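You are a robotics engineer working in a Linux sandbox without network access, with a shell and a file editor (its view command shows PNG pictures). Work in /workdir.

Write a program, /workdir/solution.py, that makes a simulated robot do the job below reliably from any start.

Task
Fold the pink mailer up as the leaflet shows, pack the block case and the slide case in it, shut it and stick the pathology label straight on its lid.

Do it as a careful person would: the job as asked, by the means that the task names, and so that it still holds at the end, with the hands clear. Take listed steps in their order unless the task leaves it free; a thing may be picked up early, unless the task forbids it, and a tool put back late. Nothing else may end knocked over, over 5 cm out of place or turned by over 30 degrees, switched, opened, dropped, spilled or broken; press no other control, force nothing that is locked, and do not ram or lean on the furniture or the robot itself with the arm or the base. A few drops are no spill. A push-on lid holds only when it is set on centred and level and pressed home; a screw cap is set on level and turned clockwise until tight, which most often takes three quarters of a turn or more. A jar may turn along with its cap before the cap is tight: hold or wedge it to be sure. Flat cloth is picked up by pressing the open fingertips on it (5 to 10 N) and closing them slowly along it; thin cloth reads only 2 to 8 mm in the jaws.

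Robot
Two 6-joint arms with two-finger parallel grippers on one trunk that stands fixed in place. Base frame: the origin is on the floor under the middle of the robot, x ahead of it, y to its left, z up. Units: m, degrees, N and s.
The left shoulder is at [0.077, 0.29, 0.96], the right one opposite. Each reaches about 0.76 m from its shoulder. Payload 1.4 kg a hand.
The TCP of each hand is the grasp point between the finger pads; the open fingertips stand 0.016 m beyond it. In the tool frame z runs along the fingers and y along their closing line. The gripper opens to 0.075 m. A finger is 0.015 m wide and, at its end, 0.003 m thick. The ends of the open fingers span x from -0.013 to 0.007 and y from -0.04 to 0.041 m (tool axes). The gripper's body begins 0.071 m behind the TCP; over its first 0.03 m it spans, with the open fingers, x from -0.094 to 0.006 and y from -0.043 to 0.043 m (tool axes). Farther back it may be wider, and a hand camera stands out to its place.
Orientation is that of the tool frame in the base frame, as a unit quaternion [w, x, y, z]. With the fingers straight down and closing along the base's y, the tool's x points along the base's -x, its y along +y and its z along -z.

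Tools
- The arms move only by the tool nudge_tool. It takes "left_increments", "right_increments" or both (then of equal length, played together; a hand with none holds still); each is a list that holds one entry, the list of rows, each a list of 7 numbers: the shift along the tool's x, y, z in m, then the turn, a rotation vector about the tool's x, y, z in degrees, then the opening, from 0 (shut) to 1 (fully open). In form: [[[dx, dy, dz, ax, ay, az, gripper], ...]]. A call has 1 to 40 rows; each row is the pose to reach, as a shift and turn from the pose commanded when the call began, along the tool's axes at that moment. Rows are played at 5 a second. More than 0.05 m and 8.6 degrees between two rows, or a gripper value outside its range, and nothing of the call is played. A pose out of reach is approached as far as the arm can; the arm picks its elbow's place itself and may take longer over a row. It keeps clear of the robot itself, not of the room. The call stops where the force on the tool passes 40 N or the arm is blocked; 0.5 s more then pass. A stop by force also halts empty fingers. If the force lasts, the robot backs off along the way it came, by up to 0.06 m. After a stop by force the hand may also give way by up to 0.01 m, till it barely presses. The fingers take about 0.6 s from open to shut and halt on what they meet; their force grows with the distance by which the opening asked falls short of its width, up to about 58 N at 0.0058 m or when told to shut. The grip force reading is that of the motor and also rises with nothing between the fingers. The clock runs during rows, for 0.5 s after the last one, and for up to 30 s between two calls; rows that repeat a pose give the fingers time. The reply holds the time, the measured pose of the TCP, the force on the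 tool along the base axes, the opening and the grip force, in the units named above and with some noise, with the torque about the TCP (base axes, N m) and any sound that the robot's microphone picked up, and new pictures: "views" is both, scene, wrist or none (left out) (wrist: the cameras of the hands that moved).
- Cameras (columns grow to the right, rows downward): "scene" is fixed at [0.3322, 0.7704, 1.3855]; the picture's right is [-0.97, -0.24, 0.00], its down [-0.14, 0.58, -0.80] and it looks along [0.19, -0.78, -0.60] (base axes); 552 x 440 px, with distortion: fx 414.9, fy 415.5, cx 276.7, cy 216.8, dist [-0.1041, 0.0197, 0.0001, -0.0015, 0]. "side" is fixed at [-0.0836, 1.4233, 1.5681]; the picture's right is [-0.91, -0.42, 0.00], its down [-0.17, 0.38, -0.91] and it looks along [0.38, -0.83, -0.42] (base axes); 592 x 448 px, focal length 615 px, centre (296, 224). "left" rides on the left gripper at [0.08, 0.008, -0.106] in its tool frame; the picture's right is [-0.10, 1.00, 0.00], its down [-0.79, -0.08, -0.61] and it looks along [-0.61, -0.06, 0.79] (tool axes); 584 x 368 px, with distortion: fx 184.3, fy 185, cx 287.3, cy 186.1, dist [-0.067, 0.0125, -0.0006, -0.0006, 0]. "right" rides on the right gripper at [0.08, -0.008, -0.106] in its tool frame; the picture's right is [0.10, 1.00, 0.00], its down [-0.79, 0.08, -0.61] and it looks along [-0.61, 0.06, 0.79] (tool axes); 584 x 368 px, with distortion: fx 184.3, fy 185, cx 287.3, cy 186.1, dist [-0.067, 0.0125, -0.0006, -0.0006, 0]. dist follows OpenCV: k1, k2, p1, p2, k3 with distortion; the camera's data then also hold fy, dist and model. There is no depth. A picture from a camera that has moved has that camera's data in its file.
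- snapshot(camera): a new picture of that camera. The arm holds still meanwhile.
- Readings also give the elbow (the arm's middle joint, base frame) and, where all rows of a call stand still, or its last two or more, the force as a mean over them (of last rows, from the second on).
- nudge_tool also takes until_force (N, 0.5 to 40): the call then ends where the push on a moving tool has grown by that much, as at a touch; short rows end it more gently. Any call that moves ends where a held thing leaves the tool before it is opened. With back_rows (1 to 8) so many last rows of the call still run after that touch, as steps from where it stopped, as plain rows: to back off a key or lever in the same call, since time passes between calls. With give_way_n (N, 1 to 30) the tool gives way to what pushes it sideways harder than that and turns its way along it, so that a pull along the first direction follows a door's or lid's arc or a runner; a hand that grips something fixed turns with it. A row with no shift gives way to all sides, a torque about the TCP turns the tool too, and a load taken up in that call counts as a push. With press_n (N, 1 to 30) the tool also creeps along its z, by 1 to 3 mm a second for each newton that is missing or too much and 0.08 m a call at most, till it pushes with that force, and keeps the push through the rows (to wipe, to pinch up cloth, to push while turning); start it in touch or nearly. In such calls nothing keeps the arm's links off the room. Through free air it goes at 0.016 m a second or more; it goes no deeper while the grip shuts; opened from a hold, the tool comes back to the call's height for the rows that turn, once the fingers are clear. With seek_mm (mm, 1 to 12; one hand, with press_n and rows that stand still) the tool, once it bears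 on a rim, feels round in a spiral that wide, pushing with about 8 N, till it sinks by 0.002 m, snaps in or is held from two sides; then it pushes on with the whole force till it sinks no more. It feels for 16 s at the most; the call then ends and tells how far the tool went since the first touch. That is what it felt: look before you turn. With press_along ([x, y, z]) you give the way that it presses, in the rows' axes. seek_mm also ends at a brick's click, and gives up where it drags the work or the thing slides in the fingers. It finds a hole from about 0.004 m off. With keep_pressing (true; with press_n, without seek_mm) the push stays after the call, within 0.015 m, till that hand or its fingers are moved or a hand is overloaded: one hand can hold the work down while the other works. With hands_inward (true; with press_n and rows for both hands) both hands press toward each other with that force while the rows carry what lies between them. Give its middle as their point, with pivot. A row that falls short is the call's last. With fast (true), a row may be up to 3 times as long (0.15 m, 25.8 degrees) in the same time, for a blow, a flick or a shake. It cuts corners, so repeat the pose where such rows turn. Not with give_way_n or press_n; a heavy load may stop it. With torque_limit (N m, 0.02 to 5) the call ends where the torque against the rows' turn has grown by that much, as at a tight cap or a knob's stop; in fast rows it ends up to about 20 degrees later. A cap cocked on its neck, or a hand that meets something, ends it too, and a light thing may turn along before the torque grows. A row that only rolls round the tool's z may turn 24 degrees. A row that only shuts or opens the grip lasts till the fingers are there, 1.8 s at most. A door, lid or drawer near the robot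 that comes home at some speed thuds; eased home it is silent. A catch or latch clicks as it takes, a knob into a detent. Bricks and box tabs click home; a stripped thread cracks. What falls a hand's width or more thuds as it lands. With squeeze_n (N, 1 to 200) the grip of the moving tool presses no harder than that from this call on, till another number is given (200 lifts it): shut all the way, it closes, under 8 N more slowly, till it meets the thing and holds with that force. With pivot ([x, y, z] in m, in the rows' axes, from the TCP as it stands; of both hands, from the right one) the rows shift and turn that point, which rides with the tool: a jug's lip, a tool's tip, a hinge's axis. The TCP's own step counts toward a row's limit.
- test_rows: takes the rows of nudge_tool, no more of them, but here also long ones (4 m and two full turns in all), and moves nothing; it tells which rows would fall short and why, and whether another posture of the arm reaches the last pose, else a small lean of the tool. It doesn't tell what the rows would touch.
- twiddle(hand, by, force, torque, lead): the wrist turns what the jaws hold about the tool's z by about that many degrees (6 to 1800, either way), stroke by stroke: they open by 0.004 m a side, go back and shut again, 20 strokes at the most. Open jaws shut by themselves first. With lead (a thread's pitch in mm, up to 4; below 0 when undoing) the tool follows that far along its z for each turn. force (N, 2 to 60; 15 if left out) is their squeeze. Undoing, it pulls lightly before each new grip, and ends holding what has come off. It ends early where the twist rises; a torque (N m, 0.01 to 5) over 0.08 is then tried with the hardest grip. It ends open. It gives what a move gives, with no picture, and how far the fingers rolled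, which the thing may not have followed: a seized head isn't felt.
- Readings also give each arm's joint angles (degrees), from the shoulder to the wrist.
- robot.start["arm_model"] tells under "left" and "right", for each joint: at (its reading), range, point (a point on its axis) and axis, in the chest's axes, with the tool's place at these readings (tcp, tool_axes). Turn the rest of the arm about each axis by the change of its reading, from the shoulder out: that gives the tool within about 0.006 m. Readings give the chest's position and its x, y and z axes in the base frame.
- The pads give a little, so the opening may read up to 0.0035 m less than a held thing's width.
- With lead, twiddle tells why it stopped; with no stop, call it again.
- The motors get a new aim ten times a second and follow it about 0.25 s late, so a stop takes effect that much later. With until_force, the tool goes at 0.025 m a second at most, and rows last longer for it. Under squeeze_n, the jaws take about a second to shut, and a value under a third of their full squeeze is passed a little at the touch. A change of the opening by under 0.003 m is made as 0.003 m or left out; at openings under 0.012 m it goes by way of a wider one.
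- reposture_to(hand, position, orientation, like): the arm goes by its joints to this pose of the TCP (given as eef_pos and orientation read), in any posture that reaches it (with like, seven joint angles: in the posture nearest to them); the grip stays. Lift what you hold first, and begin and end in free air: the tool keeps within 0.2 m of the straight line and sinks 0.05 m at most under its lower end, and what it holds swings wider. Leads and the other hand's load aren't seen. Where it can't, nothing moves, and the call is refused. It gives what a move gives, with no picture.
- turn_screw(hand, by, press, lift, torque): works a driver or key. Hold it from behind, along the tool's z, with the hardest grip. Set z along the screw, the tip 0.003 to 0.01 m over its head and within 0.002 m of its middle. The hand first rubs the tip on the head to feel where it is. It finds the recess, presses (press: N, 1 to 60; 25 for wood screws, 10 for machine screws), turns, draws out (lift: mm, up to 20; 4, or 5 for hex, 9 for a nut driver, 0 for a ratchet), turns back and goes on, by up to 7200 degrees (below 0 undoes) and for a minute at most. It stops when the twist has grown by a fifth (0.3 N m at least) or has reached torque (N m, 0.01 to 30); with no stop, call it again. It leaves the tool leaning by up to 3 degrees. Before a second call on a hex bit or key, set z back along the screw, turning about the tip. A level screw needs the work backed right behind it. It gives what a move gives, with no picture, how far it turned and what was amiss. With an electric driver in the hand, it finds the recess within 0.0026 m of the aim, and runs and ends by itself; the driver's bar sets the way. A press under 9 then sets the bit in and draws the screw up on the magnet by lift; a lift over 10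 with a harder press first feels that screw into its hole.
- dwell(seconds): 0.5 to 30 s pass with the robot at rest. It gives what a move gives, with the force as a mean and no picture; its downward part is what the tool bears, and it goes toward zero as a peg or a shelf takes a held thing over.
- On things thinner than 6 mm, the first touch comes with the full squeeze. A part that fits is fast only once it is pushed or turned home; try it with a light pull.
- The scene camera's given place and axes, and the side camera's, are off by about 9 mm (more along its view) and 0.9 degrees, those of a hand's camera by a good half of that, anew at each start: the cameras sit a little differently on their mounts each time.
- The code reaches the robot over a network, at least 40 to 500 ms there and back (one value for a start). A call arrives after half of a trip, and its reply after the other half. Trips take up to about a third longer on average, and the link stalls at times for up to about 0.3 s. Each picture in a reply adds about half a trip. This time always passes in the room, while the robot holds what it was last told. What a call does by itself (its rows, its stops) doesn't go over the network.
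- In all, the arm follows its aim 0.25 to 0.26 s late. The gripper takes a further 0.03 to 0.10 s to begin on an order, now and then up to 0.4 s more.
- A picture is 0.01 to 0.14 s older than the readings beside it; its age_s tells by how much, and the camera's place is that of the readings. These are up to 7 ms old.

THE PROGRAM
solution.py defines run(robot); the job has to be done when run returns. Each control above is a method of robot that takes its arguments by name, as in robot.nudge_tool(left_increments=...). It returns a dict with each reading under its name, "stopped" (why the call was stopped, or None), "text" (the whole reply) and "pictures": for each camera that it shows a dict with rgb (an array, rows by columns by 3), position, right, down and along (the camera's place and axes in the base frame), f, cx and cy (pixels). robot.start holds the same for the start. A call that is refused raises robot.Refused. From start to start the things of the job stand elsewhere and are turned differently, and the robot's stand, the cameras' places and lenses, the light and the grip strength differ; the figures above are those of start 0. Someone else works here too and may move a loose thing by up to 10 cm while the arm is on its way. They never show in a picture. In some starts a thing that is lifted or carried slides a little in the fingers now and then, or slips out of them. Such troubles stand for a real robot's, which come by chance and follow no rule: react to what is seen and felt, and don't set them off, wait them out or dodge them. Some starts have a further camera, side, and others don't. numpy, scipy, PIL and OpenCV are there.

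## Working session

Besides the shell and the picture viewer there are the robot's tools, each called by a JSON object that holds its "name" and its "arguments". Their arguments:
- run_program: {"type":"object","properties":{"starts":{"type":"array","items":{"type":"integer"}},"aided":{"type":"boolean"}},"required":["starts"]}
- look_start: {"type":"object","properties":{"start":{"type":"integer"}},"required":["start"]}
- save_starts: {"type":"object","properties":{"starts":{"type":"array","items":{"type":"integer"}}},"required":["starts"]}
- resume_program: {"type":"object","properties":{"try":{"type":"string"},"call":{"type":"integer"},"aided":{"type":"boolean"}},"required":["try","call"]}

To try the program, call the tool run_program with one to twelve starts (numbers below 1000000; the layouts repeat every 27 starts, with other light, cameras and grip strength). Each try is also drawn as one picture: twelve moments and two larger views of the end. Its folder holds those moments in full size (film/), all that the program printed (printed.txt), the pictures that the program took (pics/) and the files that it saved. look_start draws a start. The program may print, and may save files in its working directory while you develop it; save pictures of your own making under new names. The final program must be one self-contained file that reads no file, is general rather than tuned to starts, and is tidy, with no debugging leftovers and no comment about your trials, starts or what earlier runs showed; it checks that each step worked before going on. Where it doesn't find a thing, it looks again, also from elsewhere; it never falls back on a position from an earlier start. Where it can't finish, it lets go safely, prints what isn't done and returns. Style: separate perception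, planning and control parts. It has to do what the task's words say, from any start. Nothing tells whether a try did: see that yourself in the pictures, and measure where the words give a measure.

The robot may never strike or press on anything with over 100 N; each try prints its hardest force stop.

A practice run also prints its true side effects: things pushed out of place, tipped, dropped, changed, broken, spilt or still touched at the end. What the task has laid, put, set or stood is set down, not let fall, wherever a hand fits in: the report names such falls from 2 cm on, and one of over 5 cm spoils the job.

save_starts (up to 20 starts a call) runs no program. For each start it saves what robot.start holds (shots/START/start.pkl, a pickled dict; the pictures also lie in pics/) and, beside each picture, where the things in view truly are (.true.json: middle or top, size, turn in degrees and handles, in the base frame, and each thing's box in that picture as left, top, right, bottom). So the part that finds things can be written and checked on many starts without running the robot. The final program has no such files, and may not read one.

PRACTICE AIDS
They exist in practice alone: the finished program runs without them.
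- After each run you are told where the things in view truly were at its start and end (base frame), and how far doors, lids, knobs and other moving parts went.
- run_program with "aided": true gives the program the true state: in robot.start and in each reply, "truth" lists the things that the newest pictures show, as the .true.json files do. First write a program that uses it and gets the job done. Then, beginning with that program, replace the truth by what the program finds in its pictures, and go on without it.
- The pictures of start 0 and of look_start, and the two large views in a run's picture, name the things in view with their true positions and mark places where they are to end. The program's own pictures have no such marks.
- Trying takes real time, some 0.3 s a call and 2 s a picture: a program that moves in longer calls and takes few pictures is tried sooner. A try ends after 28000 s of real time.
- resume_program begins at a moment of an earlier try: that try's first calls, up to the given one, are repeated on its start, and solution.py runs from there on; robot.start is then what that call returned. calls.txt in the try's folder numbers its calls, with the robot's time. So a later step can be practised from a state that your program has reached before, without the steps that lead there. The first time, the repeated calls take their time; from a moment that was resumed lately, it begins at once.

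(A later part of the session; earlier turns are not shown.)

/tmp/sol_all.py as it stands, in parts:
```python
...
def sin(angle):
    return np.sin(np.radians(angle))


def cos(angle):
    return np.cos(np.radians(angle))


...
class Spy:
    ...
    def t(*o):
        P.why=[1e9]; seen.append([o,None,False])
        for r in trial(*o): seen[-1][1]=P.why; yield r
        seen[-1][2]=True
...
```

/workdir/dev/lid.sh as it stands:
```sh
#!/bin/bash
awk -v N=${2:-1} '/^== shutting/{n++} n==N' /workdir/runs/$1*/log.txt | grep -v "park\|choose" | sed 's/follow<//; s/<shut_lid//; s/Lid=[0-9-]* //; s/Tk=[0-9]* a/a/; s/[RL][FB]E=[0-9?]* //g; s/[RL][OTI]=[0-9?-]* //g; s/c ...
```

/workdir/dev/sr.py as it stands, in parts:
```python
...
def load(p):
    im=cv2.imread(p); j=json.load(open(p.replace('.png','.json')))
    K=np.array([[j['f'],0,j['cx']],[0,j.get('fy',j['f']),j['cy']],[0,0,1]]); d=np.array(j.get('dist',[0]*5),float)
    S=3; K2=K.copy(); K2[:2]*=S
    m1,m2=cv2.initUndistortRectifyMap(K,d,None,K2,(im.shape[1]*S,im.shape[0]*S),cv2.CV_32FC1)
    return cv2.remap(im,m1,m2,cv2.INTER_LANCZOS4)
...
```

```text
truly, at the start (base frame, m): pink mailer middle [0.475, -0.003, 0.741], turned -89.0 degrees; block case middle [0.593, -0.292, 0.758], turned -86.0 degrees; pink mailer inside top [0.479, -0.003, 0.743], turned -89.0 degrees; slide case middle [0.522, -0.298, 0.757], turned -86.0 degrees; pathology label middle [0.694, -0.285, 0.823], turned -86.0 degrees; pink mailer front wall middle [0.392, -0.004, 0.741], turned to 0.0 degrees (shut 90.0, open 0.0); pink mailer left front ear middle [0.392, 0.099, 0.741], turned to -0.0 degrees (shut 90.0, open 0.0); pink mailer right front ear middle [0.395, -0.107, 0.741], turned to -0.0 degrees (shut 90.0, open 0.0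); pink mailer right inner wall middle [0.477, -0.187, 0.741], turned to -0.0 degrees (shut 90.0, open 0.0); pink mailer right wall top middle [0.477, -0.153, 0.741], turned to -0.0 degrees (shut 90.0, open 0.0); pink mailer right outer wall middle [0.476, -0.118, 0.741], turned to -0.0 degrees (shut 90.0, open 0.0); pink mailer left outer wall middle [0.474, 0.112, 0.741], turned to -0.0 degrees (shut 90.0, open 0.0); pink mailer left wall top middle [0.474, 0.147, 0.741], turned to -0.0 degrees (shut 90.0, open 0.0); pink mailer left inner wall middle [0.473, 0.181, 0.741], turned to -0.0 degrees (shut 90.0, open 0.0); pink mailer back wall middle [0.558, -0.002, 0.741], turned to -0.0 degrees (shut 90.0, open 0.0); pink mailer right back ear middle [0.558, -0.105, 0.741], turned to 0.0 degrees (shut 90.0, open 0.0)
truly, at the end (base frame, m): pink mailer middle [0.431, 0.046, 0.741], turned -89.0 degrees; block case middle [0.432, 0.02, 0.753], turned -178.0 degrees; pink mailer inside top [0.435, 0.046, 0.743], turned -89.0 degrees; slide case middle [0.424, 0.077, 0.752], turned -179.0 degrees; pathology label middle [0.431, 0.022, 0.813], turned -90.0 degrees; pink mailer left wall top middle [0.43, 0.126, 0.805], turned to 83.0 degrees (shut 90.0, open 0.0); pink mailer left front ear middle [0.401, 0.126, 0.772], turned to 89.5 degrees (shut 90.0, open 0.0); pink mailer left outer wall middle [0.43, 0.13, 0.773], turned to 89.6 degrees (shut 90.0, open 0.0); pink mailer left lid wing middle [0.429, 0.114, 0.789], turned to 101.5 degrees (shut 90.0, open 0.0); pink mailer left inner wall middle [0.43, 0.123, 0.775], turned to 96.2 degrees (shut 90.0, open 0.0); pink mailer left back ear middle [0.459, 0.127, 0.771], turned to 89.5 degrees (shut 90.0, open 0.0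); pink mailer tuck flap middle [0.383, 0.046, 0.79], turned to 97.0 degrees (shut 90.0, open 0.0); pink mailer lid middle [0.432, 0.046, 0.811], turned to 81.7 degrees (shut 90.0, open 0.0); pink mailer front wall middle [0.379, 0.046, 0.773], turned to 89.9 degrees (shut 90.0, open 0.0); pink mailer right wall top middle [0.432, -0.034, 0.805], turned to 83.9 degrees (shut 90.0, open 0.0); pink mailer right front ear middle [0.403, -0.034, 0.772], turned to 89.5 degrees (shut 90.0, open 0.0)
truly, parts that move: pink mailer front wall turns from 90 (shut) to 0 (open) degrees: 0 at the start, 0 to 145.6 on the way, 89.9 at the end; pink mailer left front ear turns from 90 (shut) to 0 (open) degrees: -0 at the start, -26 to 158 on the way, 89.5 at the end; pink mailer right front ear turns from 90 (shut) to 0 (open) degrees: -0 at the start, -25.3 to 161.3 on the way, 89.5 at the end; pink mailer right inner wall turns from 90 (shut) to 0 (open) degrees: -0 at the start, -0 to 109.6 on the way, 95.4 at the end; pink mailer right wall top turns from 90 (shut) to 0 (open) degrees: -0 at the start, -0 to 98.2 on the way, 83.9 at the end; pink mailer right outer wall turns from 90 (shut) to 0 (open) degrees: -0 at the start, -0 to 90.6 on the way, 89.6 at the end; pink mailer left outer wall turns from 90 (shut) to 0 (open) degrees: -0 at the start, -0.1 to 90.4 on the way, 89.6 at the end; pink mailer left wall top turns from 90 (shut) to 0 (open) degrees: -0 at the start, -0 to 98.2 on the way, 83 at the end
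The label lies 16 mm and 6 degrees off its place.

start 58: the program ran to its end; ended at 1079 s after 676 calls; force stops 0; side effects: none; picture: runs/083_start58/film.png
truly, at the start (base frame, m): pink mailer middle [0.402, 0.119, 0.741], turned 5.0 degrees; block case middle [0.466, -0.225, 0.758], turned -89.0 degrees; pink mailer inside top [0.402, 0.123, 0.743], turned 5.0 degrees; slide case middle [0.394, -0.226, 0.757], turned -89.0 degrees; pathology label middle [0.566, -0.223, 0.823], turned -89.0 degrees; pink mailer left outer wall middle [0.287, 0.108, 0.741], turned to -0.0 degrees (shut 90.0, open 0.0); pink mailer left wall top middle [0.253, 0.105, 0.741], turned to -0.0 degrees (shut 90.0, open 0.0); pink mailer left back ear middle [0.292, 0.191, 0.741], turned to 0.0 degrees (shut 90.0, open 0.0); pink mailer left front ear middle [0.307, 0.028, 0.741], turned to -0.0 degrees (shut 90.0, open 0.0); pink mailer left inner wall middle [0.219, 0.102, 0.741], turned to -0.0 degrees (shut 90.0, open 0.0); pink mailer back wall middle [0.394, 0.202, 0.741], turned to -0.0 degrees (shut 90.0, open 0.0); pink mailer front wall middle [0.41, 0.036, 0.741], turned to 0.0 degrees (shut 90.0, open 0.0); pink mailer left lid wing middle [0.292, 0.274, 0.741], turned to 0.0 degrees (shut 90.0, open 0.0); pink mailer lid middle [0.387, 0.283, 0.741], turned to -0.0 degrees (shut 90.0, open 0.0); pink mailer right outer wall middle [0.516, 0.129, 0.741], turned to -0.0 degrees (shut 90.0, open 0.0); pink mailer right back ear middle [0.497, 0.209, 0.741], turned to 0.0 degrees (shut 90.0, open 0.0)
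truly, at the end (base frame, m): pink mailer middle [0.412, 0.031, 0.741], turned -88.0 degrees; block case middle [0.413, 0.002, 0.753], turned -177.0 degrees; pink mailer inside top [0.416, 0.031, 0.743], turned -88.0 degrees; slide case middle [0.41, 0.061, 0.752], turned -178.0 degrees; pathology label middle [0.415, 0.009, 0.804], turned -89.0 degrees; pink mailer left wall top middle [0.41, 0.111, 0.805], turned to 82.5 degrees (shut 90.0, open 0.0); pink mailer left front ear middle [0.38, 0.11, 0.772], turned to 89.5 degrees (shut 90.0, open 0.0); pink mailer left outer wall middle [0.409, 0.115, 0.773], turned to 89.6 degrees (shut 90.0, open 0.0); pink mailer left inner wall middle [0.41, 0.107, 0.775], turned to 96.7 degrees (shut 90.0, open 0.0); dispatch board middle [0.516, -0.224, 0.744], turned -89.0 degrees; pink mailer left lid wing middle [0.411, 0.099, 0.78], turned to 100.1 degrees (shut 90.0, open 0.0); pink mailer left back ear middle [0.438, 0.112, 0.771], turned to 89.5 degrees (shut 90.0, open 0.0); pink mailer right wall top middle [0.415, -0.049, 0.805], turned to 85.8 degrees (shut 90.0, open 0.0); pink mailer right front ear middle [0.386, -0.05, 0.772], turned to 89.4 degrees (shut 90.0, open 0.0); pink mailer right outer wall middle [0.415, -0.052, 0.773], turned to 89.6 degrees (shut 90.0, open 0.0); pink mailer right inner wall middle [0.415, -0.045, 0.774], turned to 93.5 degrees (shut 90.0, open 0.0)
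truly, parts that move: pink mailer left outer wall turns from 90 (shut) to 0 (open) degrees: -0 at the start, -0 to 90.4 on the way, 89.6 at the end; pink mailer left wall top turns from 90 (shut) to 0 (open) degrees: -0 at the start, -0 to 98.4 on the way, 82.5 at the end; pink mailer left back ear turns from 90 (shut) to 0 (open) degrees: 0 at the start, 0 to 171 on the way, 89.5 at the end; pink mailer left front ear turns from 90 (shut) to 0 (open) degrees: -0 at the start, -27.9 to 157.9 on the way, 89.5 at the end; pink mailer left inner wall turns from 90 (shut) to 0 (open) degrees: -0 at the start, -0 to 98.7 on the way, 96.7 at the end; pink mailer back wall turns from 90 (shut) to 0 (open) degrees: -0 at the start, -0.1 to 91.2 on the way, 91.2 at the end; pink mailer front wall turns from 90 (shut) to 0 (open) degrees: 0 at the start, 0 to 146 on the way, 89.2 at the end; pink mailer left lid wing turns from 90 (shut) to 0 (open) degrees: 0 at the start, 0 to 171.9 on the way, 100.1 at the end

start 59: the program ran to its end; ended at 912 s after 434 calls; force stops 0; side effects: none; picture: runs/083_start59/film.png
truly, at the start (base frame, m): pink mailer middle [0.383, -0.009, 0.741], turned -105.0 degrees; block case middle [0.532, -0.299, 0.758], turned -90.0 degrees; pink mailer inside top [0.387, -0.01, 0.743], turned -105.0 degrees; slide case middle [0.46, -0.299, 0.757], turned -90.0 degrees; pathology label middle [0.633, -0.298, 0.823], turned -90.0 degrees; pink mailer front wall middle [0.303, 0.013, 0.741], turned to 0.0 degrees (shut 90.0, open 0.0); pink mailer left front ear middle [0.332, 0.112, 0.741], turned to -0.0 degrees (shut 90.0, open 0.0); pink mailer right front ear middle [0.277, -0.086, 0.741], turned to -0.0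 degrees (shut 90.0, open 0.0); pink mailer left outer wall middle [0.414, 0.102, 0.741], turned to -0.0 degrees (shut 90.0, open 0.0); pink mailer right outer wall middle [0.353, -0.12, 0.741], turned to -0.0 degrees (shut 90.0, open 0.0); pink mailer left wall top middle [0.423, 0.136, 0.741], turned to -0.0 degrees (shut 90.0, open 0.0); pink mailer right inner wall middle [0.335, -0.186, 0.741], turned to -0.0 degrees (shut 90.0, open 0.0); pink mailer right wall top middle [0.344, -0.153, 0.741], turned to -0.0 degrees (shut 90.0, open 0.0); pink mailer back wall middle [0.463, -0.031, 0.741], turned to -0.0 degrees (shut 90.0, open 0.0); pink mailer left inner wall middle [0.432, 0.168, 0.741], turned to -0.0 degrees (shut 90.0, open 0.0); pink mailer left back ear middle [0.489, 0.068, 0.741], turned to 0.0 degrees (shut 90.0, open 0.0)
truly, at the end (base frame, m): pink mailer middle [0.388, 0.106, 0.793], turned -126.0 degrees; block case middle [0.576, -0.262, 0.758], turned -67.0 degrees; pink mailer inside top [0.389, 0.105, 0.789], turned -126.0 degrees; slide case middle [0.46, -0.299, 0.757], turned -90.0 degrees; pathology label middle [0.633, -0.298, 0.823], turned -90.0 degrees; pink mailer left front ear middle [0.46, 0.152, 0.822], turned to 89.5 degrees (shut 90.0, open 0.0); pink mailer left outer wall middle [0.463, 0.154, 0.793], turned to 89.6 degrees (shut 90.0, open 0.0); pink mailer left inner wall middle [0.46, 0.147, 0.793], turned to 97.8 degrees (shut 90.0, open 0.0); pink mailer front wall middle [0.413, 0.087, 0.845], turned to 89.5 degrees (shut 90.0, open 0.0); pink mailer left back ear middle [0.46, 0.152, 0.764], turned to 89.5 degrees (shut 90.0, open 0.0); pink mailer left wall top middle [0.487, 0.132, 0.793], turned to 81.5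 degrees (shut 90.0, open 0.0); dispatch board middle [0.582, -0.298, 0.744], turned -90.0 degrees; pink mailer back wall middle [0.414, 0.087, 0.741], turned to 90.0 degrees (shut 90.0, open 0.0); pink mailer right front ear middle [0.365, 0.023, 0.822], turned to 89.5 degrees (shut 90.0, open 0.0); pink mailer right inner wall middle [0.37, 0.024, 0.793], turned to 97.7 degrees (shut 90.0, open 0.0); pink mailer right outer wall middle [0.364, 0.019, 0.793], turned to 89.6 degrees (shut 90.0, open 0.0)
truly, parts that move: pink mailer front wall turns from 90 (shut) to 0 (open) degrees: 0 at the start, 0 to 144.5 on the way, 89.5 at the end; pink mailer left front ear turns from 90 (shut) to 0 (open) degrees: -0 at the start, -24.2 to 158.5 on the way, 89.5 at the end; pink mailer right front ear turns from 90 (shut) to 0 (open) degrees: -0 at the start, -22.3 to 158.9 on the way, 89.5 at the end; pink mailer left outer wall turns from 90 (shut) to 0 (open) degrees: -0 at the start, -0.1 to 90.4 on the way, 89.6 at the end; pink mailer right outer wall turns from 90 (shut) to 0 (open) degrees: -0 at the start, -0.1 to 90.6 on the way, 89.6 at the end; pink mailer left wall top turns from 90 (shut) to 0 (open) degrees: -0 at the start, -0.1 to 98.2 on the way, 81.5 at the end; pink mailer right inner wall turns from 90 (shut) to 0 (open) degrees: -0 at the start, -0 to 99.8 on the way, 97.7 at the end; pink mailer right wall top turns from 90 (shut) to 0 (open) degrees: -0 at the start, -0.1 to 98.8 on the way, 81.6 at the end
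Stopped: the mailer is not to be seen. Not done: sliding the box into place, packing the block case, packing the slide case, folding the tuck flap, folding the right wing, folding the left wing, shutting the lid, peeling the label off, laying the label on the lid, pressing the label down.

start 60: the program ran to its end; ended at 1068 s after 628 calls; force stops 0; side effects: none; picture: runs/083_start60/film.png
truly, at the start (base frame, m): pink mailer middle [0.417, 0.056, 0.741], turned -106.0 degrees; block case middle [0.577, -0.292, 0.758], turned -93.0 degrees; pink mailer inside top [0.421, 0.055, 0.743], turned -106.0 degrees; slide case middle [0.505, -0.289, 0.757], turned -93.0 degrees; pathology label middle [0.677, -0.298, 0.823], turned -93.0 degrees; pink mailer right front ear middle [0.31, -0.019, 0.741], turned to -0.0 degrees (shut 90.0, open 0.0); pink mailer front wall middle [0.338, 0.08, 0.741], turned to 0.0 degrees (shut 90.0, open 0.0); pink mailer right outer wall middle [0.385, -0.054, 0.741], turned to -0.0 degrees (shut 90.0, open 0.0); pink mailer right wall top middle [0.375, -0.087, 0.741], turned to -0.0 degrees (shut 90.0, open 0.0); pink mailer left front ear middle [0.368, 0.178, 0.741], turned to -0.0 degrees (shut 90.0, open 0.0); pink mailer right inner wall middle [0.365, -0.12, 0.741], turned to -0.0 degrees (shut 90.0, open 0.0); pink mailer right back ear middle [0.466, -0.065, 0.741], turned to 0.0 degrees (shut 90.0, open 0.0); pink mailer back wall middle [0.497, 0.033, 0.741], turned to -0.0 degrees (shut 90.0, open 0.0); pink mailer left outer wall middle [0.45, 0.167, 0.741], turned to -0.0 degrees (shut 90.0, open 0.0); pink mailer left wall top middle [0.46, 0.2, 0.741], turned to -0.0 degrees (shut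 90.0, open 0.0); pink mailer left back ear middle [0.524, 0.132, 0.741], turned to 0.0 degrees (shut 90.0, open 0.0)
truly, at the end (base frame, m): pink mailer middle [0.448, 0.022, 0.741], turned -96.0 degrees; block case middle [0.444, -0.004, 0.753], turned 176.0 degrees; pink mailer inside top [0.452, 0.021, 0.743], turned -96.0 degrees; slide case middle [0.445, 0.052, 0.752], turned 174.0 degrees; pathology label middle [0.446, 0.006, 0.813], turned -99.0 degrees; pink mailer left wall top middle [0.456, 0.101, 0.805], turned to 81.0 degrees (shut 90.0, open 0.0); pink mailer left front ear middle [0.427, 0.104, 0.772], turned to 89.5 degrees (shut 90.0, open 0.0); pink mailer left outer wall middle [0.456, 0.105, 0.773], turned to 89.6 degrees (shut 90.0, open 0.0); pink mailer left lid wing middle [0.453, 0.089, 0.789], turned to 100.6 degrees (shut 90.0, open 0.0); pink mailer left inner wall middle [0.455, 0.098, 0.775], turned to 98.3 degrees (shut 90.0, open 0.0); pink mailer left back ear middle [0.484, 0.098, 0.771], turned to 89.5 degrees (shut 90.0, open 0.0); pink mailer tuck flap middle [0.399, 0.027, 0.79], turned to 97.2 degrees (shut 90.0, open 0.0); pink mailer right wall top middle [0.439, -0.058, 0.805], turned to 80.4 degrees (shut 90.0, open 0.0); pink mailer front wall middle [0.396, 0.027, 0.773], turned to 89.5 degrees (shut 90.0, open 0.0); pink mailer right front ear middle [0.41, -0.055, 0.772], turned to 89.5 degrees (shut 90.0, open 0.0); pink mailer lid middle [0.449, 0.021, 0.811], turned to 81.4 degrees (shut 90.0, open 0.0)
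truly, parts that move: pink mailer right front ear turns from 90 (shut) to 0 (open) degrees: -0 at the start, -27.9 to 159.6 on the way, 89.5 at the end; pink mailer front wall turns from 90 (shut) to 0 (open) degrees: 0 at the start, 0 to 146.9 on the way, 89.5 at the end; pink mailer right outer wall turns from 90 (shut) to 0 (open) degrees: -0 at the start, -0 to 90.5 on the way, 89.6 at the end; pink mailer right wall top turns from 90 (shut) to 0 (open) degrees: -0 at the start, -0 to 98.9 on the way, 80.4 at the end; pink mailer left front ear turns from 90 (shut) to 0 (open) degrees: -0 at the start, -27.9 to 156.6 on the way, 89.5 at the end; pink mailer right inner wall turns from 90 (shut) to 0 (open) degrees: -0 at the start, -1.6 to 109.2 on the way, 98.9 at the end; pink mailer right back ear turns from 90 (shut) to 0 (open) degrees: 0 at the start, 0 to 172 on the way, 89.5 at the end; pink mailer back wall turns from 90 (shut) to 0 (open) degrees: -0 at the start, -0.2 to 91.2 on the way, 90.9 at the end
```

```bash
cd /workdir; for s in 62 55 64 60 56; do echo "--- $s"; dev/lid.sh 083_start$s | cut -c1-200 | tail -16; done
```

```text
--- 62
 565 lay_label R[110 -70 115] e[2.1 -3.3 0.4] F[-1 1 -1] w12.3
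 566 let_up<lay_label L[21 24 87] e[1.5 0.4 -3.8] F[0 -0 -1] w0.0 g33
== pressing the label down | call 566 932s
 568 travel<approach L[18 37 97] e[-2.2 1.2 0.8] F[-2 -4 0] w0.0 g33
 SEE#60 0.16 1s NONE
 571 press_label L[21 35 85] e[0.7 -0.9 -2.6] F[-0 0 -1] w0.0 g33
 572 press_label L[20 18 86] e[-0.1 -1.5 -2.4] F[-1 0 -2] w0.0 g33
 573 press_label L[18 -0 86] e[-1.9 -2.5 -2.4] F[0 0 -1] w0.0 g33
 574 press_label L[23 -16 88] e[2.5 -1.0 -0.4] F[-0 0 -1] w0.0 g34
 575 press_label L[20 -35 86] e[-0.3 -2.7 -2.4] F[-1 -0 -0] w0.0 g33
 576 travel<visit L[-82 -112 115] e[-0.3 -1.4 -0.1] F[0 1 -1] w0.0 g33
 SEE#61 0.55 0s [430.7 21.5 -89.9] moved[16.0 -2.8 0.0]-1.1 F=89 B=88 Tk=93 RW=104 LW=99
 true M(436 20 1|-90 t0) F=90 B=91 Tk=97 RW=101 LW=101 | err [-1.5 -5.3 -2.6]0.1 !! Tk=-5 B=-3 Lid=38 RW=3
 579 travel<visit L[-18 2 170] e[-0.7 -0.2 -2.1] F[-1 -3 -1] w0.0 g33
 HELD#62 label 0.69 [1.8 -0.0 4.6]4.0
== end call 583 971s M(436 20 1|-90 t0) F=90? B=91? Lid=81? Tk=97? RW=101 LW=101
--- 55
 578 lay_label R[110 -68 114] e[2.4 -0.1 -0.8] F[-2 0 -1] w12.3
 579 let_up<lay_label L[21 22 88] e[0.7 -1.7 -2.8] F[0 0 -2] w0.0 g46
== pressing the label down | call 579 1029s
 581 travel<approach L[19 37 96] e[-0.7 0.9 -0.4] F[-1 -3 -1] w0.0 g46
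 SEE#61 0.44 2s NONE
 584 press_label L[19 33 83] e[-1.2 -2.6 -4.9] F[-0 -1 -1] w0.0 g46
 585 press_label L[21 18 85] e[1.1 -1.3 -3.4] F[0 -1 -2] w0.0 g47
 586 press_label L[20 -1 85] e[0.3 -3.1 -3.0] F[-0 1 -1] w0.0 g46
 587 press_label L[20 -16 85] e[-0.3 -1.5 -3.3] F[-0 -0 -1] w0.0 g45
 588 press_label L[20 -34 86] e[-0.2 -1.6 -1.7] F[-1 0 -0] w0.0 g46
 589 travel<visit L[-84 -112 115] e[-0.8 -2.6 -0.4] F[2 2 0] w0.0 g46
 SEE#62 0.58 0s [457.8 49.7 -89.5] moved[13.4 -4.0 0.0]-1.2 F=90 B=87 Tk=93 RW=103 LW=99
 true M(470 46 1|-90 t0) F=90 B=91 Tk=98 RW=101 LW=101 | err [-3.7 -12.2 -2.6]0.5 !! Lid=35 B=-4 Tk=-5
 592 travel<visit L[-20 1 171] e[-2.4 -1.0 -1.6] F[-2 -2 -1] w0.0 g46
 HELD#63 label 0.68 [8.3 1.1 4.6]5.0
== end call 596 1071s M(470 46 1|-90 t0) F=90 B=91? Tk=98 RW=101? LW=101
--- 64
 570 lay_label R[115 -71 115] e[2.8 1.3 -0.2] F[-2 0 -1] w11.6
 571 let_up<lay_label L[19 24 87] e[-0.7 0.5 -3.8] F[0 -1 0] w0.0 g32
== pressing the label down | call 571 1107s
 573 travel<approach L[19 37 96] e[-0.9 0.9 -0.4] F[-0 -3 -0] w0.0 g33
 SEE#61 0.40 1s NONE
 576 press_label L[19 37 87] e[-0.6 0.6 -0.6] F[-0 -0 -2] w0.0 g33
 577 press_label L[19 19 87] e[-0.5 -0.1 -0.7] F[0 -1 -2] w0.0 g33
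 578 press_label L[20 2 87] e[-0.0 0.3 -0.6] F[-0 -1 -1] w0.0 g33
 579 press_label L[20 -15 86] e[-0.3 -0.2 -1.7] F[-0 0 -1] w0.0 g33
 580 press_label L[20 -33 87] e[0.1 -1.1 -1.0] F[1 -0 -1] w0.0 g33
 581 travel<visit L[-83 -111 117] e[-0.8 -0.4 1.8] F[-0 2 0] w0.0 g33
 SEE#62 0.50 0s [429.2 48.8 -89.6] moved[6.8 -2.8 0.0]-1.0 F=88 B=90 Tk=92 RW=104 LW=101
 true M(431 46 1|-89 t0) F=90 B=91 Tk=97 RW=101 LW=102 | err [-2.8 -1.7 -1.9]-0.6 !! RW=3 Tk=-5 Lid=26
 584 travel<visit L[-19 3 170] e[-1.3 1.1 -1.8] F[-1 -2 -1] w0.0 g33
 HELD#63 label 0.68 [15.3 -0.1 5.0]6.0
== end call 588 1151s M(431 46 1|-89 t0) F=90 B=91? Tk=97 RW=101? LW=102
--- 60
 610 lay_label R[105 -68 115] e[0.4 1.8 0.6] F[-1 0 -1] w12.2
 611 let_up<lay_label L[21 23 91] e[0.9 -1.1 -0.3] F[0 0 -1] w0.0 g42
== pressing the label down | call 611 1028s
 613 travel<approach L[18 39 98] e[-2.1 3.0 2.4] F[-0 -3 -0] w0.0 g42
 SEE#70 0.45 1s NONE
 616 press_label L[23 34 86] e[3.0 -1.9 -1.5] F[-0 -1 -0] w0.0 g41
 617 press_label L[19 19 85] e[-0.8 0.1 -3.1] F[0 -1 -2] w0.0 g41
 618 press_label L[21 2 88] e[1.2 0.5 -0.4] F[0 0 -1] w0.0 g42
 619 press_label L[24 -17 90] e[3.8 -2.4 1.8] F[1 -0 -1] w0.0 g42
 620 press_label L[21 -31 89] e[1.1 1.0 0.6] F[-1 1 -1] w0.0 g42
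 621 travel<visit L[-75 -117 117] e[-2.0 -0.6 1.0] F[0 1 0] w0.0 g42
 SEE#71 0.56 0s [447.6 35.0 -94.3] moved[5.2 -3.6 0.0]-0.9 F=89 B=88 Tk=88 RW=103 LW=99
 true M(448 22 1|-96 t0) F=90 B=91? Tk=97 RW=101 LW=101 | err [-12.9 -1.7 -1.0]1.7 !! Tk=-9 Lid=52 LT=5
 624 travel<visit L[-19 1 173] e[-1.3 2.2 0.4] F[-1 -2 0] w0.0 g42
 HELD#72 label 0.70 [1.8 -2.8 4.7]2.1
== end call 628 1068s M(448 22 1|-96 t0) F=90 B=91? Tk=97 RW=101? LW=101
--- 56
 709 let_up<lay_label L[23 25 88] e[2.8 1.0 -3.0] F[-1 0 -1] w0.0 g42
== pressing the label down | call 709 1153s
 711 travel<approach L[18 36 95] e[-2.0 -0.1 -1.2] F[-1 -2 0] w0.0 g42
 SEE#70 0.55 0s [420.1 86.3 -88.4] moved[0.3 -2.5 0.0]0.2 F=92 B=89 Tk=82 RW=101 LW=100
 true M(413 92 1|-88 t0) F=89 B=91 Tk=88 RW=101 LW=101 | err [5.9 6.9 -4.1]-0.4 Tk=-6 F=3
 714 press_label L[21 34 86] e[1.4 -1.6 -2.1] F[-0 -0 -1] w0.0 g43
 715 press_label L[22 18 87] e[1.6 -0.9 -1.3] F[-0 1 -1] w0.0 g42
 716 press_label L[22 1 87] e[1.7 -0.5 -1.3] F[-1 -1 -0] w0.0 g42
 717 press_label L[20 -17 87] e[-0.5 -2.4 -1.4] F[-0 0 -0] w0.0 g42
 718 press_label L[21 -32 88] e[1.3 0.1 0.3] F[-0 0 -1] w0.0 g42
 719 travel<visit L[-83 -111 115] e[-0.7 -0.7 -0.9] F[1 1 -1] w0.0 g42
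 SEE#71 0.60 0s [422.1 86.5 -88.5] moved[0.2 -0.6 0.0]0.1 F=92 B=90 Tk=81 RW=101 LW=100
 true M(413 92 1|-88 t0) F=89 B=91 Tk=88 RW=101? LW=101 | err [5.8 8.9 -4.1]-0.5 Tk=-7 F=3
 722 travel<visit L[-18 3 170] e[-0.6 0.2 -2.5] F[-0 -2 -1] w0.0 g42
 HELD#72 label 0.84 [-0.0 0.7 -0.7]-2.3
== end call 726 1192s M(413 92 1|-88 t0) F=89 B=91 Tk=88 RW=101? LW=101
```

```bash
cd /workdir; for s in 62 55 64 60 56; do echo "--- $s"; awk '/== shutting/{p=1} /== peeling/{p=0} p' runs/083_start$s/log.txt | grep -v choose | cut -c1-190 | tail -20; done
```

```text
--- 62
   514 travel<visit R[82 -104 192] e[2.3 -2.2 -3.6] F[0 1 1] w20.5
 SEE#54 0.58 1s [420.1 22.1 -90.0] moved[2.0 1.6 0.0]0.2 F=95 B=89 Lid=19 Tk=118 RFE=90 RBE=90 RO=91 RT=86 RI=95 RW=104 LFE=90 LBE=90 LO=90 LT=86 LI=92 LW=99
   true M(425 25 1|-90 t0) F=90 B=91 Lid=17 Tk=115 RFE=90? RBE=90? RO=90? RT=80 RI=99? RW=101 LFE=89? LBE=90 LO=90 LT=82 LI=97 LW=101 | err [2.9 -4.9 -2.6]-0.0  F=5 Tk=3 RT=6 Lid=3 LI=-4 LT=
   517 follow<tuck_in L[-3 6 132] e[-5.9 2.4 3.1] F[-1 -3 11] w41.8 g6 || Lid=20 a20 t115 front[44 2] rear[-33 2]
   519 follow<tuck_in L[-3 2 129] e[-5.9 4.9 7.4] F[-1 -2 10] w41.5 g5 || Lid=23 a23 t115 front[42 1] rear[-34 1]
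   521 follow<tuck_in L[-3 -3 124] e[-6.2 5.6 9.8] F[-1 -3 10] w41.8 g7 || Lid=30 a30 t115 front[41 2] rear[-35 1]
   523 follow<tuck_in L[-5 -12 102] e[-8.2 2.8 -3.2] F[2 -1 4] w41.0 || M(430 25|-91 t0) Lid=53 a53 t115 front[31 6] rear[-44 -3]
   525 follow<tuck_in L[-7 -12 91] e[-10.1 7.9 -4.8] F[1 1 2] w41.0 || M(436 27|-91 t0) Lid=62 a62 t113 front[30 13] rear[-50 -5]
   527 follow<tuck_in L[-9 -13 83] e[-12.1 10.6 -2.5] F[1 0 1] w41.0 || M(443 30|-91 t0) Lid=69 Tk=108 a69 t108 front[29 18] rear[-52 -7]
   529 shut_lid L[-1 -20 86] e[-3.4 6.1 -2.7] F[-0 -0 2] w44.0 || M(446 31|-91 t0) Tk=105 a68 t105 front[25 8] rear[-47 -3]
   531 shut_lid L[-2 -25 85] e[-4.7 4.6 -6.1] F[-1 -1 1] w50.3 || M(443 32|-91 t0) Lid=73 a73 t103 front[15 -2] rear[-47 -1]
   533 shut_lid L[-3 -39 81] e[-5.8 0.6 -4.7] F[1 2 1] w66.0 || M(437 33|-89 t0) Lid=76 Tk=101 a76 t101 front[15 -22] rear[-42 0]
   535 shut_lid L[-3 -41 73] e[-5.9 1.0 -2.5] F[-1 2 3] w69.0 || Lid=81 Tk=98 a81 t98 front[15 -25] rear[-42 1]
   537 shut_lid L[-3 -41 70] e[-6.1 2.5 2.7] F[-2 -1 11] w69.0 ||  a82 t96 front[21 -24] rear[-42 3]
   539 shut_lid L[-5 -42 67] e[-7.6 1.0 0.5] F[-1 -3 16] w69.0 ||  a83 t96 front[23 -26] rear[-40 5]
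   542 let_up<shut_lid L[0 -35 94] e[-2.7 7.8 1.7] F[-1 0 -1] w69.0 ||  a83 t96 front[-3 -20] rear[-43 -22]
   544 rise<shut_lid L[4 -37 136] e[1.4 5.9 3.7] F[-0 0 -1] w69.0 ||  a83 t96 front[-44 -24] rear[-36 -63]
   545 travel<visit L[-80 -127 147] e[0.1 0.5 2.2] F[1 1 0] w69.0
 SEE#55 0.62 2s [433.9 34.9 -88.6] moved[-0.8 3.2 0.0]1.4 F=91 B=85 Lid=123 Tk=92 RFE=90 RBE=90 RO=91 RT=86 RI=95 RW=104 LFE=90 LBE=90 LO=90 LT=86 LI=92 LW=99
   true M(436 33 1|-89 t0) F=90 B=89? Lid=83 Tk=96 RFE=90 RBE=90? RO=90? RT=80 RI=99? RW=101 LFE=90 LBE=90? LO=90 LT=82 LI=97 LW=101 | err [-1.9 -2.0 -2.6]0.4 !! Tk=-4 RT=6 Lid=40 LI=-4 LT=4
--- 55
   519 travel<visit R[83 -99 196] e[-0.0 -1.0 0.1] F[-0 1 1] w20.5
 SEE#55 0.63 1s [449.6 50.0 -91.6] moved[0.5 7.7 0.0]0.0 F=92 B=87 Lid=23 Tk=118 RFE=90 RBE=90 RO=90 RT=85 RI=95 RW=103 LFE=90 LBE=90 LO=91 LT=86 LI=93 LW=99
   true M(464 49 1|-92 t0) F=90 B=91 Lid=19 Tk=115 RFE=90? RBE=90? RO=90? RT=82 RI=97? RW=101 LFE=89? LBE=90 LO=90 LT=83 LI=96 LW=101 | err [-0.5 -14.4 -2.6]0.4  Lid=4 B=-4 RT=3 LT=3 LI=-3 T
   522 follow<tuck_in L[-4 7 131] e[-5.3 1.1 0.6] F[-2 -3 10] w40.7 g6 || Lid=22 a22 t115 front[39 4] rear[-35 -1]
   524 follow<tuck_in L[-3 5 130] e[-5.2 4.9 6.4] F[-2 -1 9] w40.7 g6 ||  a24 t115 front[38 4] rear[-35 -2]
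   526 follow<tuck_in L[-4 -0 125] e[-5.4 6.1 9.2] F[-3 -3 10] w40.7 g6 || M(469 48|-92 t0) Lid=31 a31 t115 front[36 4] rear[-36 -3]
   528 follow<tuck_in L[-4 -8 107] e[-5.4 5.3 -0.3] F[-1 -1 6] w40.3 || M(473 48|-92 t0) Lid=50 a50 t115 front[29 10] rear[-45 -7]
   530 follow<tuck_in L[-6 -8 95] e[-8.1 9.9 -3.0] F[1 -1 4] w40.7 || M(477 50|-92 t0) Lid=59 a59 t114 front[30 16] rear[-51 -8]
   532 follow<tuck_in L[-11 -9 85] e[-12.4 12.3 -2.5] F[0 1 1] w40.7 || M(481 55|-92 t0) Lid=68 Tk=111 a68 t111 front[30 20] rear[-54 -9]
   534 shut_lid L[-1 -23 85] e[-3.2 0.6 -4.8] F[0 -1 2] w41.1 || Lid=72 Tk=103 a72 t103 front[19 6] rear[-44 -4]
   536 shut_lid L[-5 -27 83] e[-6.7 0.5 -9.4] F[-0 -2 2] w50.2 || M(478 57|-91 t0) Lid=75 a75 t102 front[12 -3] rear[-45 -1]
   538 shut_lid L[-4 -36 80] e[-5.8 1.6 -7.7] F[-1 2 2] w66.4 || M(475 59|-90 t0) Lid=78 Tk=100 a78 t100 front[13 -19] rear[-46 -1]
   540 shut_lid L[-4 -41 74] e[-6.2 -0.2 -3.4] F[-1 1 5] w66.4 || M(471 59|-89 t0) Lid=81 a81 t98 front[15 -23] rear[-42 1]
   542 shut_lid L[-2 -37 70] e[-3.9 5.1 1.1] F[-0 0 7] w66.4 ||  a81 t98 front[20 -18] rear[-46 3]
   544 shut_lid L[-3 -38 67] e[-4.7 3.5 -1.9] F[-2 -2 15] w66.4 || Tk=97 a81 t97 front[23 -20] rear[-45 6]
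   547 let_up<shut_lid L[-2 -37 91] e[-3.5 5.1 -2.2] F[0 0 -1] w66.2 ||  a82 t97 front[-1 -19] rear[-43 -18]
   549 rise<shut_lid L[1 -40 133] e[-1.0 1.7 -1.0] F[-0 -0 -1] w66.2 ||  a82 t97 front[-43 -23] rear[-34 -58]
   550 travel<visit L[-76 -130 146] e[0.7 -1.5 -0.3] F[0 2 -0] w66.2
 SEE#56 0.65 2s [458.6 63.0 -88.7] moved[-0.8 -3.7 0.0]2.9 F=91 B=87 Lid=115 Tk=90 RFE=90 RBE=90 RO=90 RT=85 RI=95 RW=103 LFE=90 LBE=90 LO=91 LT=86 LI=93 LW=99
   true M(471 59 1|-89 t0) F=90 B=91? Lid=82 Tk=97 RFE=90 RBE=90? RO=90? RT=82 RI=97? RW=101? LFE=90 LBE=90 LO=90 LT=83 LI=96 LW=101 | err [-4.2 -12.4 -2.6]0.3 !! Lid=33 RT=3 LT=3 LI=-3 Tk=-
--- 64
 SEE#55 0.63 1s [424.7 42.7 -88.7] moved[-0.8 1.6 0.0]1.0 F=92 B=90 Lid=15 Tk=121 RFE=90 RBE=90 RO=90 RT=85 RI=94 RW=104 LFE=90 LBE=90 LO=91 LT=85 LI=94 LW=101
   true M(425 44 1|-89 t0) F=90 B=91 Lid=15 Tk=115 RFE=90? RBE=90? RO=90? RT=84 RI=95? RW=101 LFE=90? LBE=90 LO=90 LT=83 LI=96 LW=102 | err [1.3 -0.4 -1.9]0.3  RW=3 Tk=6
   514 follow<tuck_in L[2 8 131] e[-1.1 7.6 4.0] F[0 1 7] w42.5 g5 || Lid=20 a20 t115 front[42 4] rear[-35 -2]
   516 follow<tuck_in L[1 5 128] e[-1.3 10.6 8.5] F[-0 -0 9] w42.7 g6 ||  a22 t115 front[43 4] rear[-36 -1]
   518 follow<tuck_in L[1 -3 119] e[-1.9 8.6 7.2] F[-1 -2 9] w42.7 g6 || Lid=33 a33 t115 front[40 5] rear[-39 -2]
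   520 follow<tuck_in L[-1 -13 102] e[-4.0 4.4 -1.2] F[2 -1 4] w42.2 || M(430 47|-89 t0) Lid=51 a51 t115 front[34 6] rear[-45 -2]
   >> 521 stopped in row 1 (left hand): the held thing left the tool; the commanded pose is now the measured one
   523 follow<tuck_in L[-6 -12 90] e[-8.3 9.9 -3.5] F[2 0 2] w42.2 || M(434 49|-90 t0) Lid=61 a61 t113 front[33 13] rear[-51 -4]
   525 follow<tuck_in L[-9 -15 81] e[-11.7 9.5 -2.5] F[2 0 1] w42.0 || M(437 54|-90 t0) Lid=69 Tk=109 a69 t109 front[33 14] rear[-50 -3]
   527 shut_lid L[-1 -25 83] e[-4.1 3.1 -4.7] F[-1 -0 2] w41.7 || Lid=73 Tk=103 a73 t103 front[21 5] rear[-43 -2]
   529 shut_lid L[-3 -31 80] e[-5.4 1.0 -9.2] F[-0 -1 2] w49.8 || Lid=77 a77 t101 front[12 -6] rear[-42 1]
   531 shut_lid L[-5 -42 77] e[-7.4 -0.9 -7.1] F[-0 2 2] w66.0 || M(431 58|-89 t0) Tk=99 a79 t99 front[13 -25] rear[-40 2]
   533 shut_lid L[-5 -43 72] e[-7.3 0.8 -2.5] F[-1 0 5] w68.9 || Lid=81 a81 t98 front[17 -27] rear[-41 3]
   535 shut_lid L[-5 -41 68] e[-7.3 4.0 2.6] F[-4 -3 15] w68.9 || Lid=84 Tk=94 a84 t94 front[16 -23] rear[-43 1]
   537 shut_lid L[-6 -42 66] e[-8.8 2.5 0.9] F[-3 -2 20] w68.9 ||  a85 t94 front[17 -24] rear[-42 3]
   540 let_up<shut_lid L[0 -38 92] e[-2.6 6.9 1.2] F[-0 -0 0] w68.9 ||  a83 t96 front[-5 -20] rear[-44 -21]
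   542 rise<shut_lid L[5 -39 134] e[1.9 6.0 3.5] F[-1 -1 0] w68.9 ||  a83 t96 front[-47 -21] rear[-39 -64]
   543 travel<visit L[-83 -127 145] e[-1.0 -1.0 0.7] F[1 1 1] w68.9
 SEE#56 0.64 2s [430.5 58.4 -89.0] moved[-3.9 -3.3 0.0]-0.3 F=90 B=88 Lid=110 Tk=92 RFE=90 RBE=90 RO=90 RT=85 RI=94 RW=104 LFE=90 LBE=90 LO=91 LT=85 LI=94 LW=101
   true M(431 58 1|-89 t0) F=90 B=91? Lid=83 Tk=96 RFE=90 RBE=90? RO=90? RT=84 RI=95? RW=101 LFE=90 LBE=90? LO=90 LT=83 LI=96 LW=102 | err [-0.4 -0.5 -1.9]0.0 !! RW=3 Tk=-4 Lid=27
--- 60
   557 travel<visit R[88 -100 192] e[3.3 -0.4 -2.7] F[1 -0 1] w20.4
 SEE#64 0.66 1s [431.8 31.8 -92.3] moved[0.7 3.0 0.0]0.3 F=94 B=89 Lid=18 Tk=118 RFE=90 RBE=90 RO=91 RT=86 RI=94 RW=103 LFE=90 LBE=90 LO=91 LT=86 LI=94 LW=99
   true M(434 20 1|-94 t0) F=90 B=91 Lid=15 Tk=115 RFE=90? RBE=90? RO=90? RT=80 RI=99? RW=101 LFE=90? LBE=90 LO=90 LT=81 LI=98 LW=101 | err [-11.6 -3.0 -1.0]1.7  LI=-5 RT=5 Lid=3 F=4 LT=5
   560 follow<tuck_in L[-4 9 133] e[-5.5 6.0 4.1] F[-1 0 8] w42.9 g4 || Lid=18 a18 t115 front[44 3] rear[-33 -1]
   562 follow<tuck_in L[-4 6 130] e[-5.9 9.0 8.1] F[-1 -1 10] w42.9 g6 || Lid=21 a21 t115 front[44 4] rear[-35 -0]
   564 follow<tuck_in L[-4 -2 122] e[-5.7 7.6 8.2] F[-2 -3 9] w42.9 g6 || Lid=30 a30 t115 front[42 4] rear[-38 -1]
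   566 follow<tuck_in L[-7 -8 102] e[-9.2 6.9 -3.2] F[1 -0 4] w42.5 g3 || M(441 22|-95 t0) Lid=51 a51 t115 front[34 9] rear[-48 -4]
   568 follow<tuck_in L[-10 -11 91] e[-11.5 9.6 -4.1] F[1 -1 3] w42.2 || M(444 23|-95 t0) Lid=60 a60 t114 front[34 13] rear[-51 -5]
   570 follow<tuck_in L[-12 -11 82] e[-13.4 12.7 -3.4] F[1 1 1] w42.2 || M(448 25|-95 t0) Lid=68 Tk=112 a68 t112 front[34 17] rear[-54 -5]
   572 shut_lid L[0 -20 87] e[-1.7 6.6 -1.6] F[0 -1 3] w42.2 || M(453 25|-96 t0) Tk=105 a66 t105 front[27 8] rear[-46 -1]
   574 shut_lid L[-4 -21 88] e[-6.2 8.7 -3.6] F[-1 -1 3] w50.0 ||  a68 t105 front[22 1] rear[-49 0]
   576 shut_lid L[-3 -29 86] e[-5.0 10.7 0.5] F[-0 3 2] w65.9 ||  a67 t105 front[27 -14] rear[-49 -0]
   578 shut_lid L[-5 -41 73] e[-6.7 2.1 -2.8] F[-0 2 4] w68.8 || Lid=81 Tk=98 a81 t98 front[16 -24] rear[-43 2]
   580 shut_lid L[-2 -34 67] e[-4.0 9.5 0.4] F[-1 -1 8] w69.2 ||  a81 t98 front[24 -17] rear[-50 4]
   582 shut_lid L[-4 -35 64] e[-5.5 8.3 -3.2] F[-2 -1 17] w69.2 ||  a82 t97 front[27 -18] rear[-49 7]
   585 let_up<shut_lid L[1 -37 93] e[-1.1 6.7 0.9] F[-0 -0 -0] w68.8 ||  a82 t97 front[-2 -20] rear[-43 -21]
   587 rise<shut_lid L[1 -38 134] e[-0.4 5.7 2.4] F[1 -0 -0] w68.8 ||  a82 t97 front[-44 -22] rear[-37 -62]
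   588 travel<visit L[-76 -130 147] e[-0.7 0.5 2.4] F[0 1 1] w68.8
 SEE#65 0.64 2s [451.1 39.8 -92.3] moved[4.6 6.2 0.0]0.0 F=91 B=87 Lid=129 Tk=89 RFE=90 RBE=90 RO=91 RT=86 RI=94 RW=103 LFE=90 LBE=90 LO=91 LT=86 LI=94 LW=99
   true M(452 26 1|-95 t0) F=90 B=90? Lid=82 Tk=97 RFE=90 RBE=90? RO=90? RT=80 RI=99? RW=101 LFE=90 LBE=90? LO=90 LT=81 LI=98 LW=101 | err [-13.7 -2.1 -1.0]2.7 !! LI=-5 Tk=-8 RT=5 RW=3 Lid=4
--- 56
   654 travel<visit R[83 -102 187] e[3.0 -0.4 -8.6] F[0 0 1] w20.5
 SEE#64 0.61 1s [421.7 73.4 -89.4] moved[-1.2 3.3 0.0]0.8 F=93 B=89 Lid=19 Tk=117 RFE=90 RBE=90 RO=89 RT=85 RI=94 RW=100 LFE=90 LBE=90 LO=89 LT=80 LI=98 LW=99
   true M(411 77 1|-90 t0) F=90 B=91 Lid=16 Tk=115 RFE=89? RBE=90? RO=90? RT=87 RI=92? RW=101 LFE=90? LBE=90 LO=90 LT=82 LI=97 LW=101 | err [3.6 10.7 -4.1]0.6  B=-3 F=3 Lid=3
   657 follow<tuck_in L[2 6 131] e[-0.5 1.9 2.4] F[0 -0 10] w41.5 g6 || Lid=19 a19 t115 front[44 2] rear[-33 2]
   659 follow<tuck_in L[3 4 130] e[0.1 5.6 8.0] F[-1 -1 10] w41.5 g6 ||  a21 t115 front[44 2] rear[-34 3]
   661 follow<tuck_in L[3 -2 125] e[0.5 6.3 11.1] F[-1 -3 11] w41.5 g7 || Lid=27 a27 t115 front[44 2] rear[-34 2]
   663 follow<tuck_in L[1 -12 103] e[-1.4 2.0 -2.2] F[2 -2 5] w40.9 || M(418 78|-90 t0) Lid=51 a51 t115 front[33 5] rear[-43 -2]
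   665 follow<tuck_in L[-6 -11 91] e[-8.6 8.0 -4.6] F[1 0 3] w40.9 || M(425 85|-90 t0) Lid=60 Tk=112 a60 t112 front[32 14] rear[-50 -5]
   667 follow<tuck_in L[-8 -14 84] e[-10.5 8.5 -2.2] F[1 1 0] w40.6 || Lid=66 a66 t110 front[33 15] rear[-49 -4]
   669 shut_lid L[-1 -22 86] e[-3.8 3.2 -3.3] F[-0 -1 2] w40.9 || M(428 89|-90 t0) Tk=105 a68 t105 front[25 7] rear[-44 -0]
   671 shut_lid L[-2 -23 86] e[-4.6 6.4 -4.8] F[1 -1 2] w50.2 ||  a68 t105 front[21 -1] rear[-48 1]
   673 shut_lid L[-1 -32 84] e[-3.8 6.4 -1.9] F[1 2 2] w66.0 || M(422 90|-90 t0) a68 t105 front[28 -18] rear[-47 3]
   675 shut_lid L[-3 -45 69] e[-5.7 -2.7 -6.8] F[1 2 2] w69.1 || M(414 91|-88 t0) Lid=83 Tk=96 a83 t96 front[15 -28] rear[-40 4]
   677 shut_lid L[-4 -46 61] e[-6.9 -3.4 -6.6] F[1 1 5] w69.1 || Lid=90 Tk=89 a90 t89 front[12 -29] rear[-38 3]
   679 shut_lid L[-7 -48 58] e[-9.4 -5.5 -9.6] F[0 -1 14] w69.1 ||  a92 t88 front[13 -31] rear[-36 5]
   682 let_up<shut_lid L[4 -36 96] e[1.2 7.2 3.6] F[1 0 -1] w68.8 ||  a92 t88 front[-24 -17] rear[-50 -34]
   684 rise<shut_lid L[5 -36 137] e[2.6 7.1 4.4] F[-0 -1 -1] w68.8 ||  a92 t88 front[-65 -17] rear[-52 -74]
   685 travel<visit L[-81 -125 147] e[-0.1 1.2 1.8] F[0 1 2] w68.8
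 SEE#65 0.67 2s [422.3 87.4 -88.3] moved[-3.5 -7.8 0.0]1.1 F=93 B=88 Lid=94 Tk=79 RFE=90 RBE=90 RO=89 RT=85 RI=94 RW=100 LFE=90 LBE=90 LO=89 LT=80 LI=98 LW=100
   true M(413 92 1|-88 t0) F=89 B=91? Lid=92 Tk=88 RFE=89 RBE=90? RO=90? RT=87 RI=92? RW=101? LFE=90 LBE=90 LO=90 LT=82 LI=97 LW=101 | err [4.9 9.1 -4.1]-0.3 !! Tk=-9 F=4
```

```bash
cd /workdir; grep -n "PLACES =\|SIZES =\|CASE_GRIP =" src/*.py; cat > dev/cases.py <<'E'
import sys,glob,pickle,numpy as np
for r in sys.argv[1:]:
  for d in sorted(glob.glob('runs/%s_*'%r)):
    o=[];last=None
    for f in sorted(glob.glob(d+'/looks/*.pkl'))[-32:]:
        L=pickle.load(open(f,'rb')); t=L['truth']
        if 'pink mailer' not in t: continue
        m=t['pink mailer']; a=np.radians(m['yaw']); R=np.array([[np.cos(a),np.sin(a)],[-np.sin(a),np.cos(a)]])
        s=''
        for n in ('block case','slide case'):
            p=R@(np.subtract(t[n]['centre'],m['centre'])[:2]*1e3)
            if abs(p[0])<70 and t[n]['centre'][2]<0.765: s+='%s(%.0f %.0f|%.0f)'%(n[0],*p,(t[n]['yaw']-m['yaw']+180)%180-90)
        if s and s!=last: o.append('%s%s:%s'%(L['kind'][0],L['n'],s))
        last=s
    print(d[5:],' '.join(o[:7]),'...',o[-1:] )
E
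python3 dev/cases.py 083
```

```text
src/a_geom.py:164:SIZES = {'block case': (72, 46, 20), 'slide case': (84, 32, 18), 'label': (60, 85, 0)}
src/a_geom.py:167:PLACES = {'block case': (23, 6), 'slide case': (-30, 4), 'label': (20, 2)}
src/e_plan.py:14:CASE_GRIP = np.array([9, 0, 13.5])
083_start55 l404:b(22 -0|0) l421:b(26 -0|2)s(-27 -2|-1) m455:b(26 -0|2)s(-27 -3|-1) m486:b(26 -1|2)s(-27 -3|-1) m552:b(29 -2|3)s(-26 -6|0) m583:b(28 -2|2)s(-26 -6|-1) m591:b(29 -1|3)s(-26 -6|0) ... ['m591:b(29 -1|3)s(-26 -6|0)']
083_start56 l536:b(25 2|-1) l553:b(25 2|1)s(-29 -1|0) m570:b(25 1|1)s(-28 -2|0) m591:b(25 2|1)s(-28 -1|-1) m622:b(26 2|1)s(-28 -1|-1) m655:b(25 1|1)s(-28 -2|0) m687:b(28 0|2)s(-30 -5|1) ... ['m721:b(29 -0|1)s(-30 -4|0)']
083_start57 l463:b(29 7|0) m476:b(29 6|0) l494:b(29 6|0)s(-26 2|-1) m529:b(29 7|-1)s(-26 2|-1) m562:b(29 6|0)s(-26 1|0) m595:b(29 5|0)s(-26 1|-1) m628:b(31 5|0)s(-27 -1|-1) ... ['m659:b(31 5|0)s(-27 -2|0)']
083_start58 l480:b(24 -1|1) l496:b(25 -1|2)s(-28 -2|0) m509:b(24 -1|1)s(-29 -2|0) m530:b(24 -1|1)s(-29 -1|0) m535:b(25 -1|1)s(-29 -1|0) m560:b(25 -2|2)s(-28 -2|0) m632:b(29 1|2)s(-29 -1|1) ... ['m671:b(29 -0|1)s(-30 -1|0)']
083_start59  ... []
083_start60 l441:b(24 -1|0) l458:b(24 -1|1)s(-29 -4|0) m494:b(24 -1|2)s(-29 -5|0) m525:b(24 -1|1)s(-29 -4|0) m558:b(24 -2|1)s(-29 -5|0) m590:b(25 -3|1)s(-31 -6|0) m615:b(26 -1|1)s(-31 -4|0) ... ['m623:b(26 -1|2)s(-30 -6|0)']
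083_start61  ... []
083_start62 l398:b(23 -0|1) l415:b(24 -0|1)s(-29 -5|0) m430:b(24 -1|2)s(-29 -6|1) m451:b(24 -0|2)s(-28 -5|0) m482:b(24 -1|2)s(-28 -5|0) m515:b(24 -1|1)s(-28 -5|0) m547:b(26 -0|2)s(-31 -5|1) ... ['m578:b(26 -1|2)s(-31 -6|1)']
083_start64 l391:b(24 2|0) l409:b(24 2|0)s(-29 -2|-1) m446:b(24 2|0)s(-29 -3|-1) m545:b(26 1|1)s(-30 -6|1) m575:b(26 -0|1)s(-30 -7|0) m583:b(26 1|1)s(-31 -6|0) ... ['m583:b(26 1|1)s(-31 -6|0)']
083_start73 l385:b(28 -0|1) l401:b(28 -0|1)s(-33 -0|7) m414:b(29 -1|0)s(-33 -0|6) m435:b(28 -1|1)s(-34 -1|7) m465:b(28 -1|1)s(-33 0|7) m498:b(28 -1|1)s(-34 -1|7) m530:b(30 -1|2)s(-35 -3|7) ... ['m554:b(29 -0|2)s(-36 -3|7)']
083_start79 l451:b(25 -4|0) l467:b(26 -4|2)s(-26 -4|-1) m480:b(26 -5|2)s(-26 -4|-2) m501:b(26 -5|1)s(-26 -3|-2) m531:b(26 -4|2)s(-26 -4|-2) m564:b(26 -5|2)s(-26 -4|-2) m600:b(30 -5|2)s(-28 -4|-1) ... ['m600:b(30 -5|2)s(-28 -4|-1)']
083_start80 t434:b(22 2|0) ... ['t434:b(22 2|0)']
```

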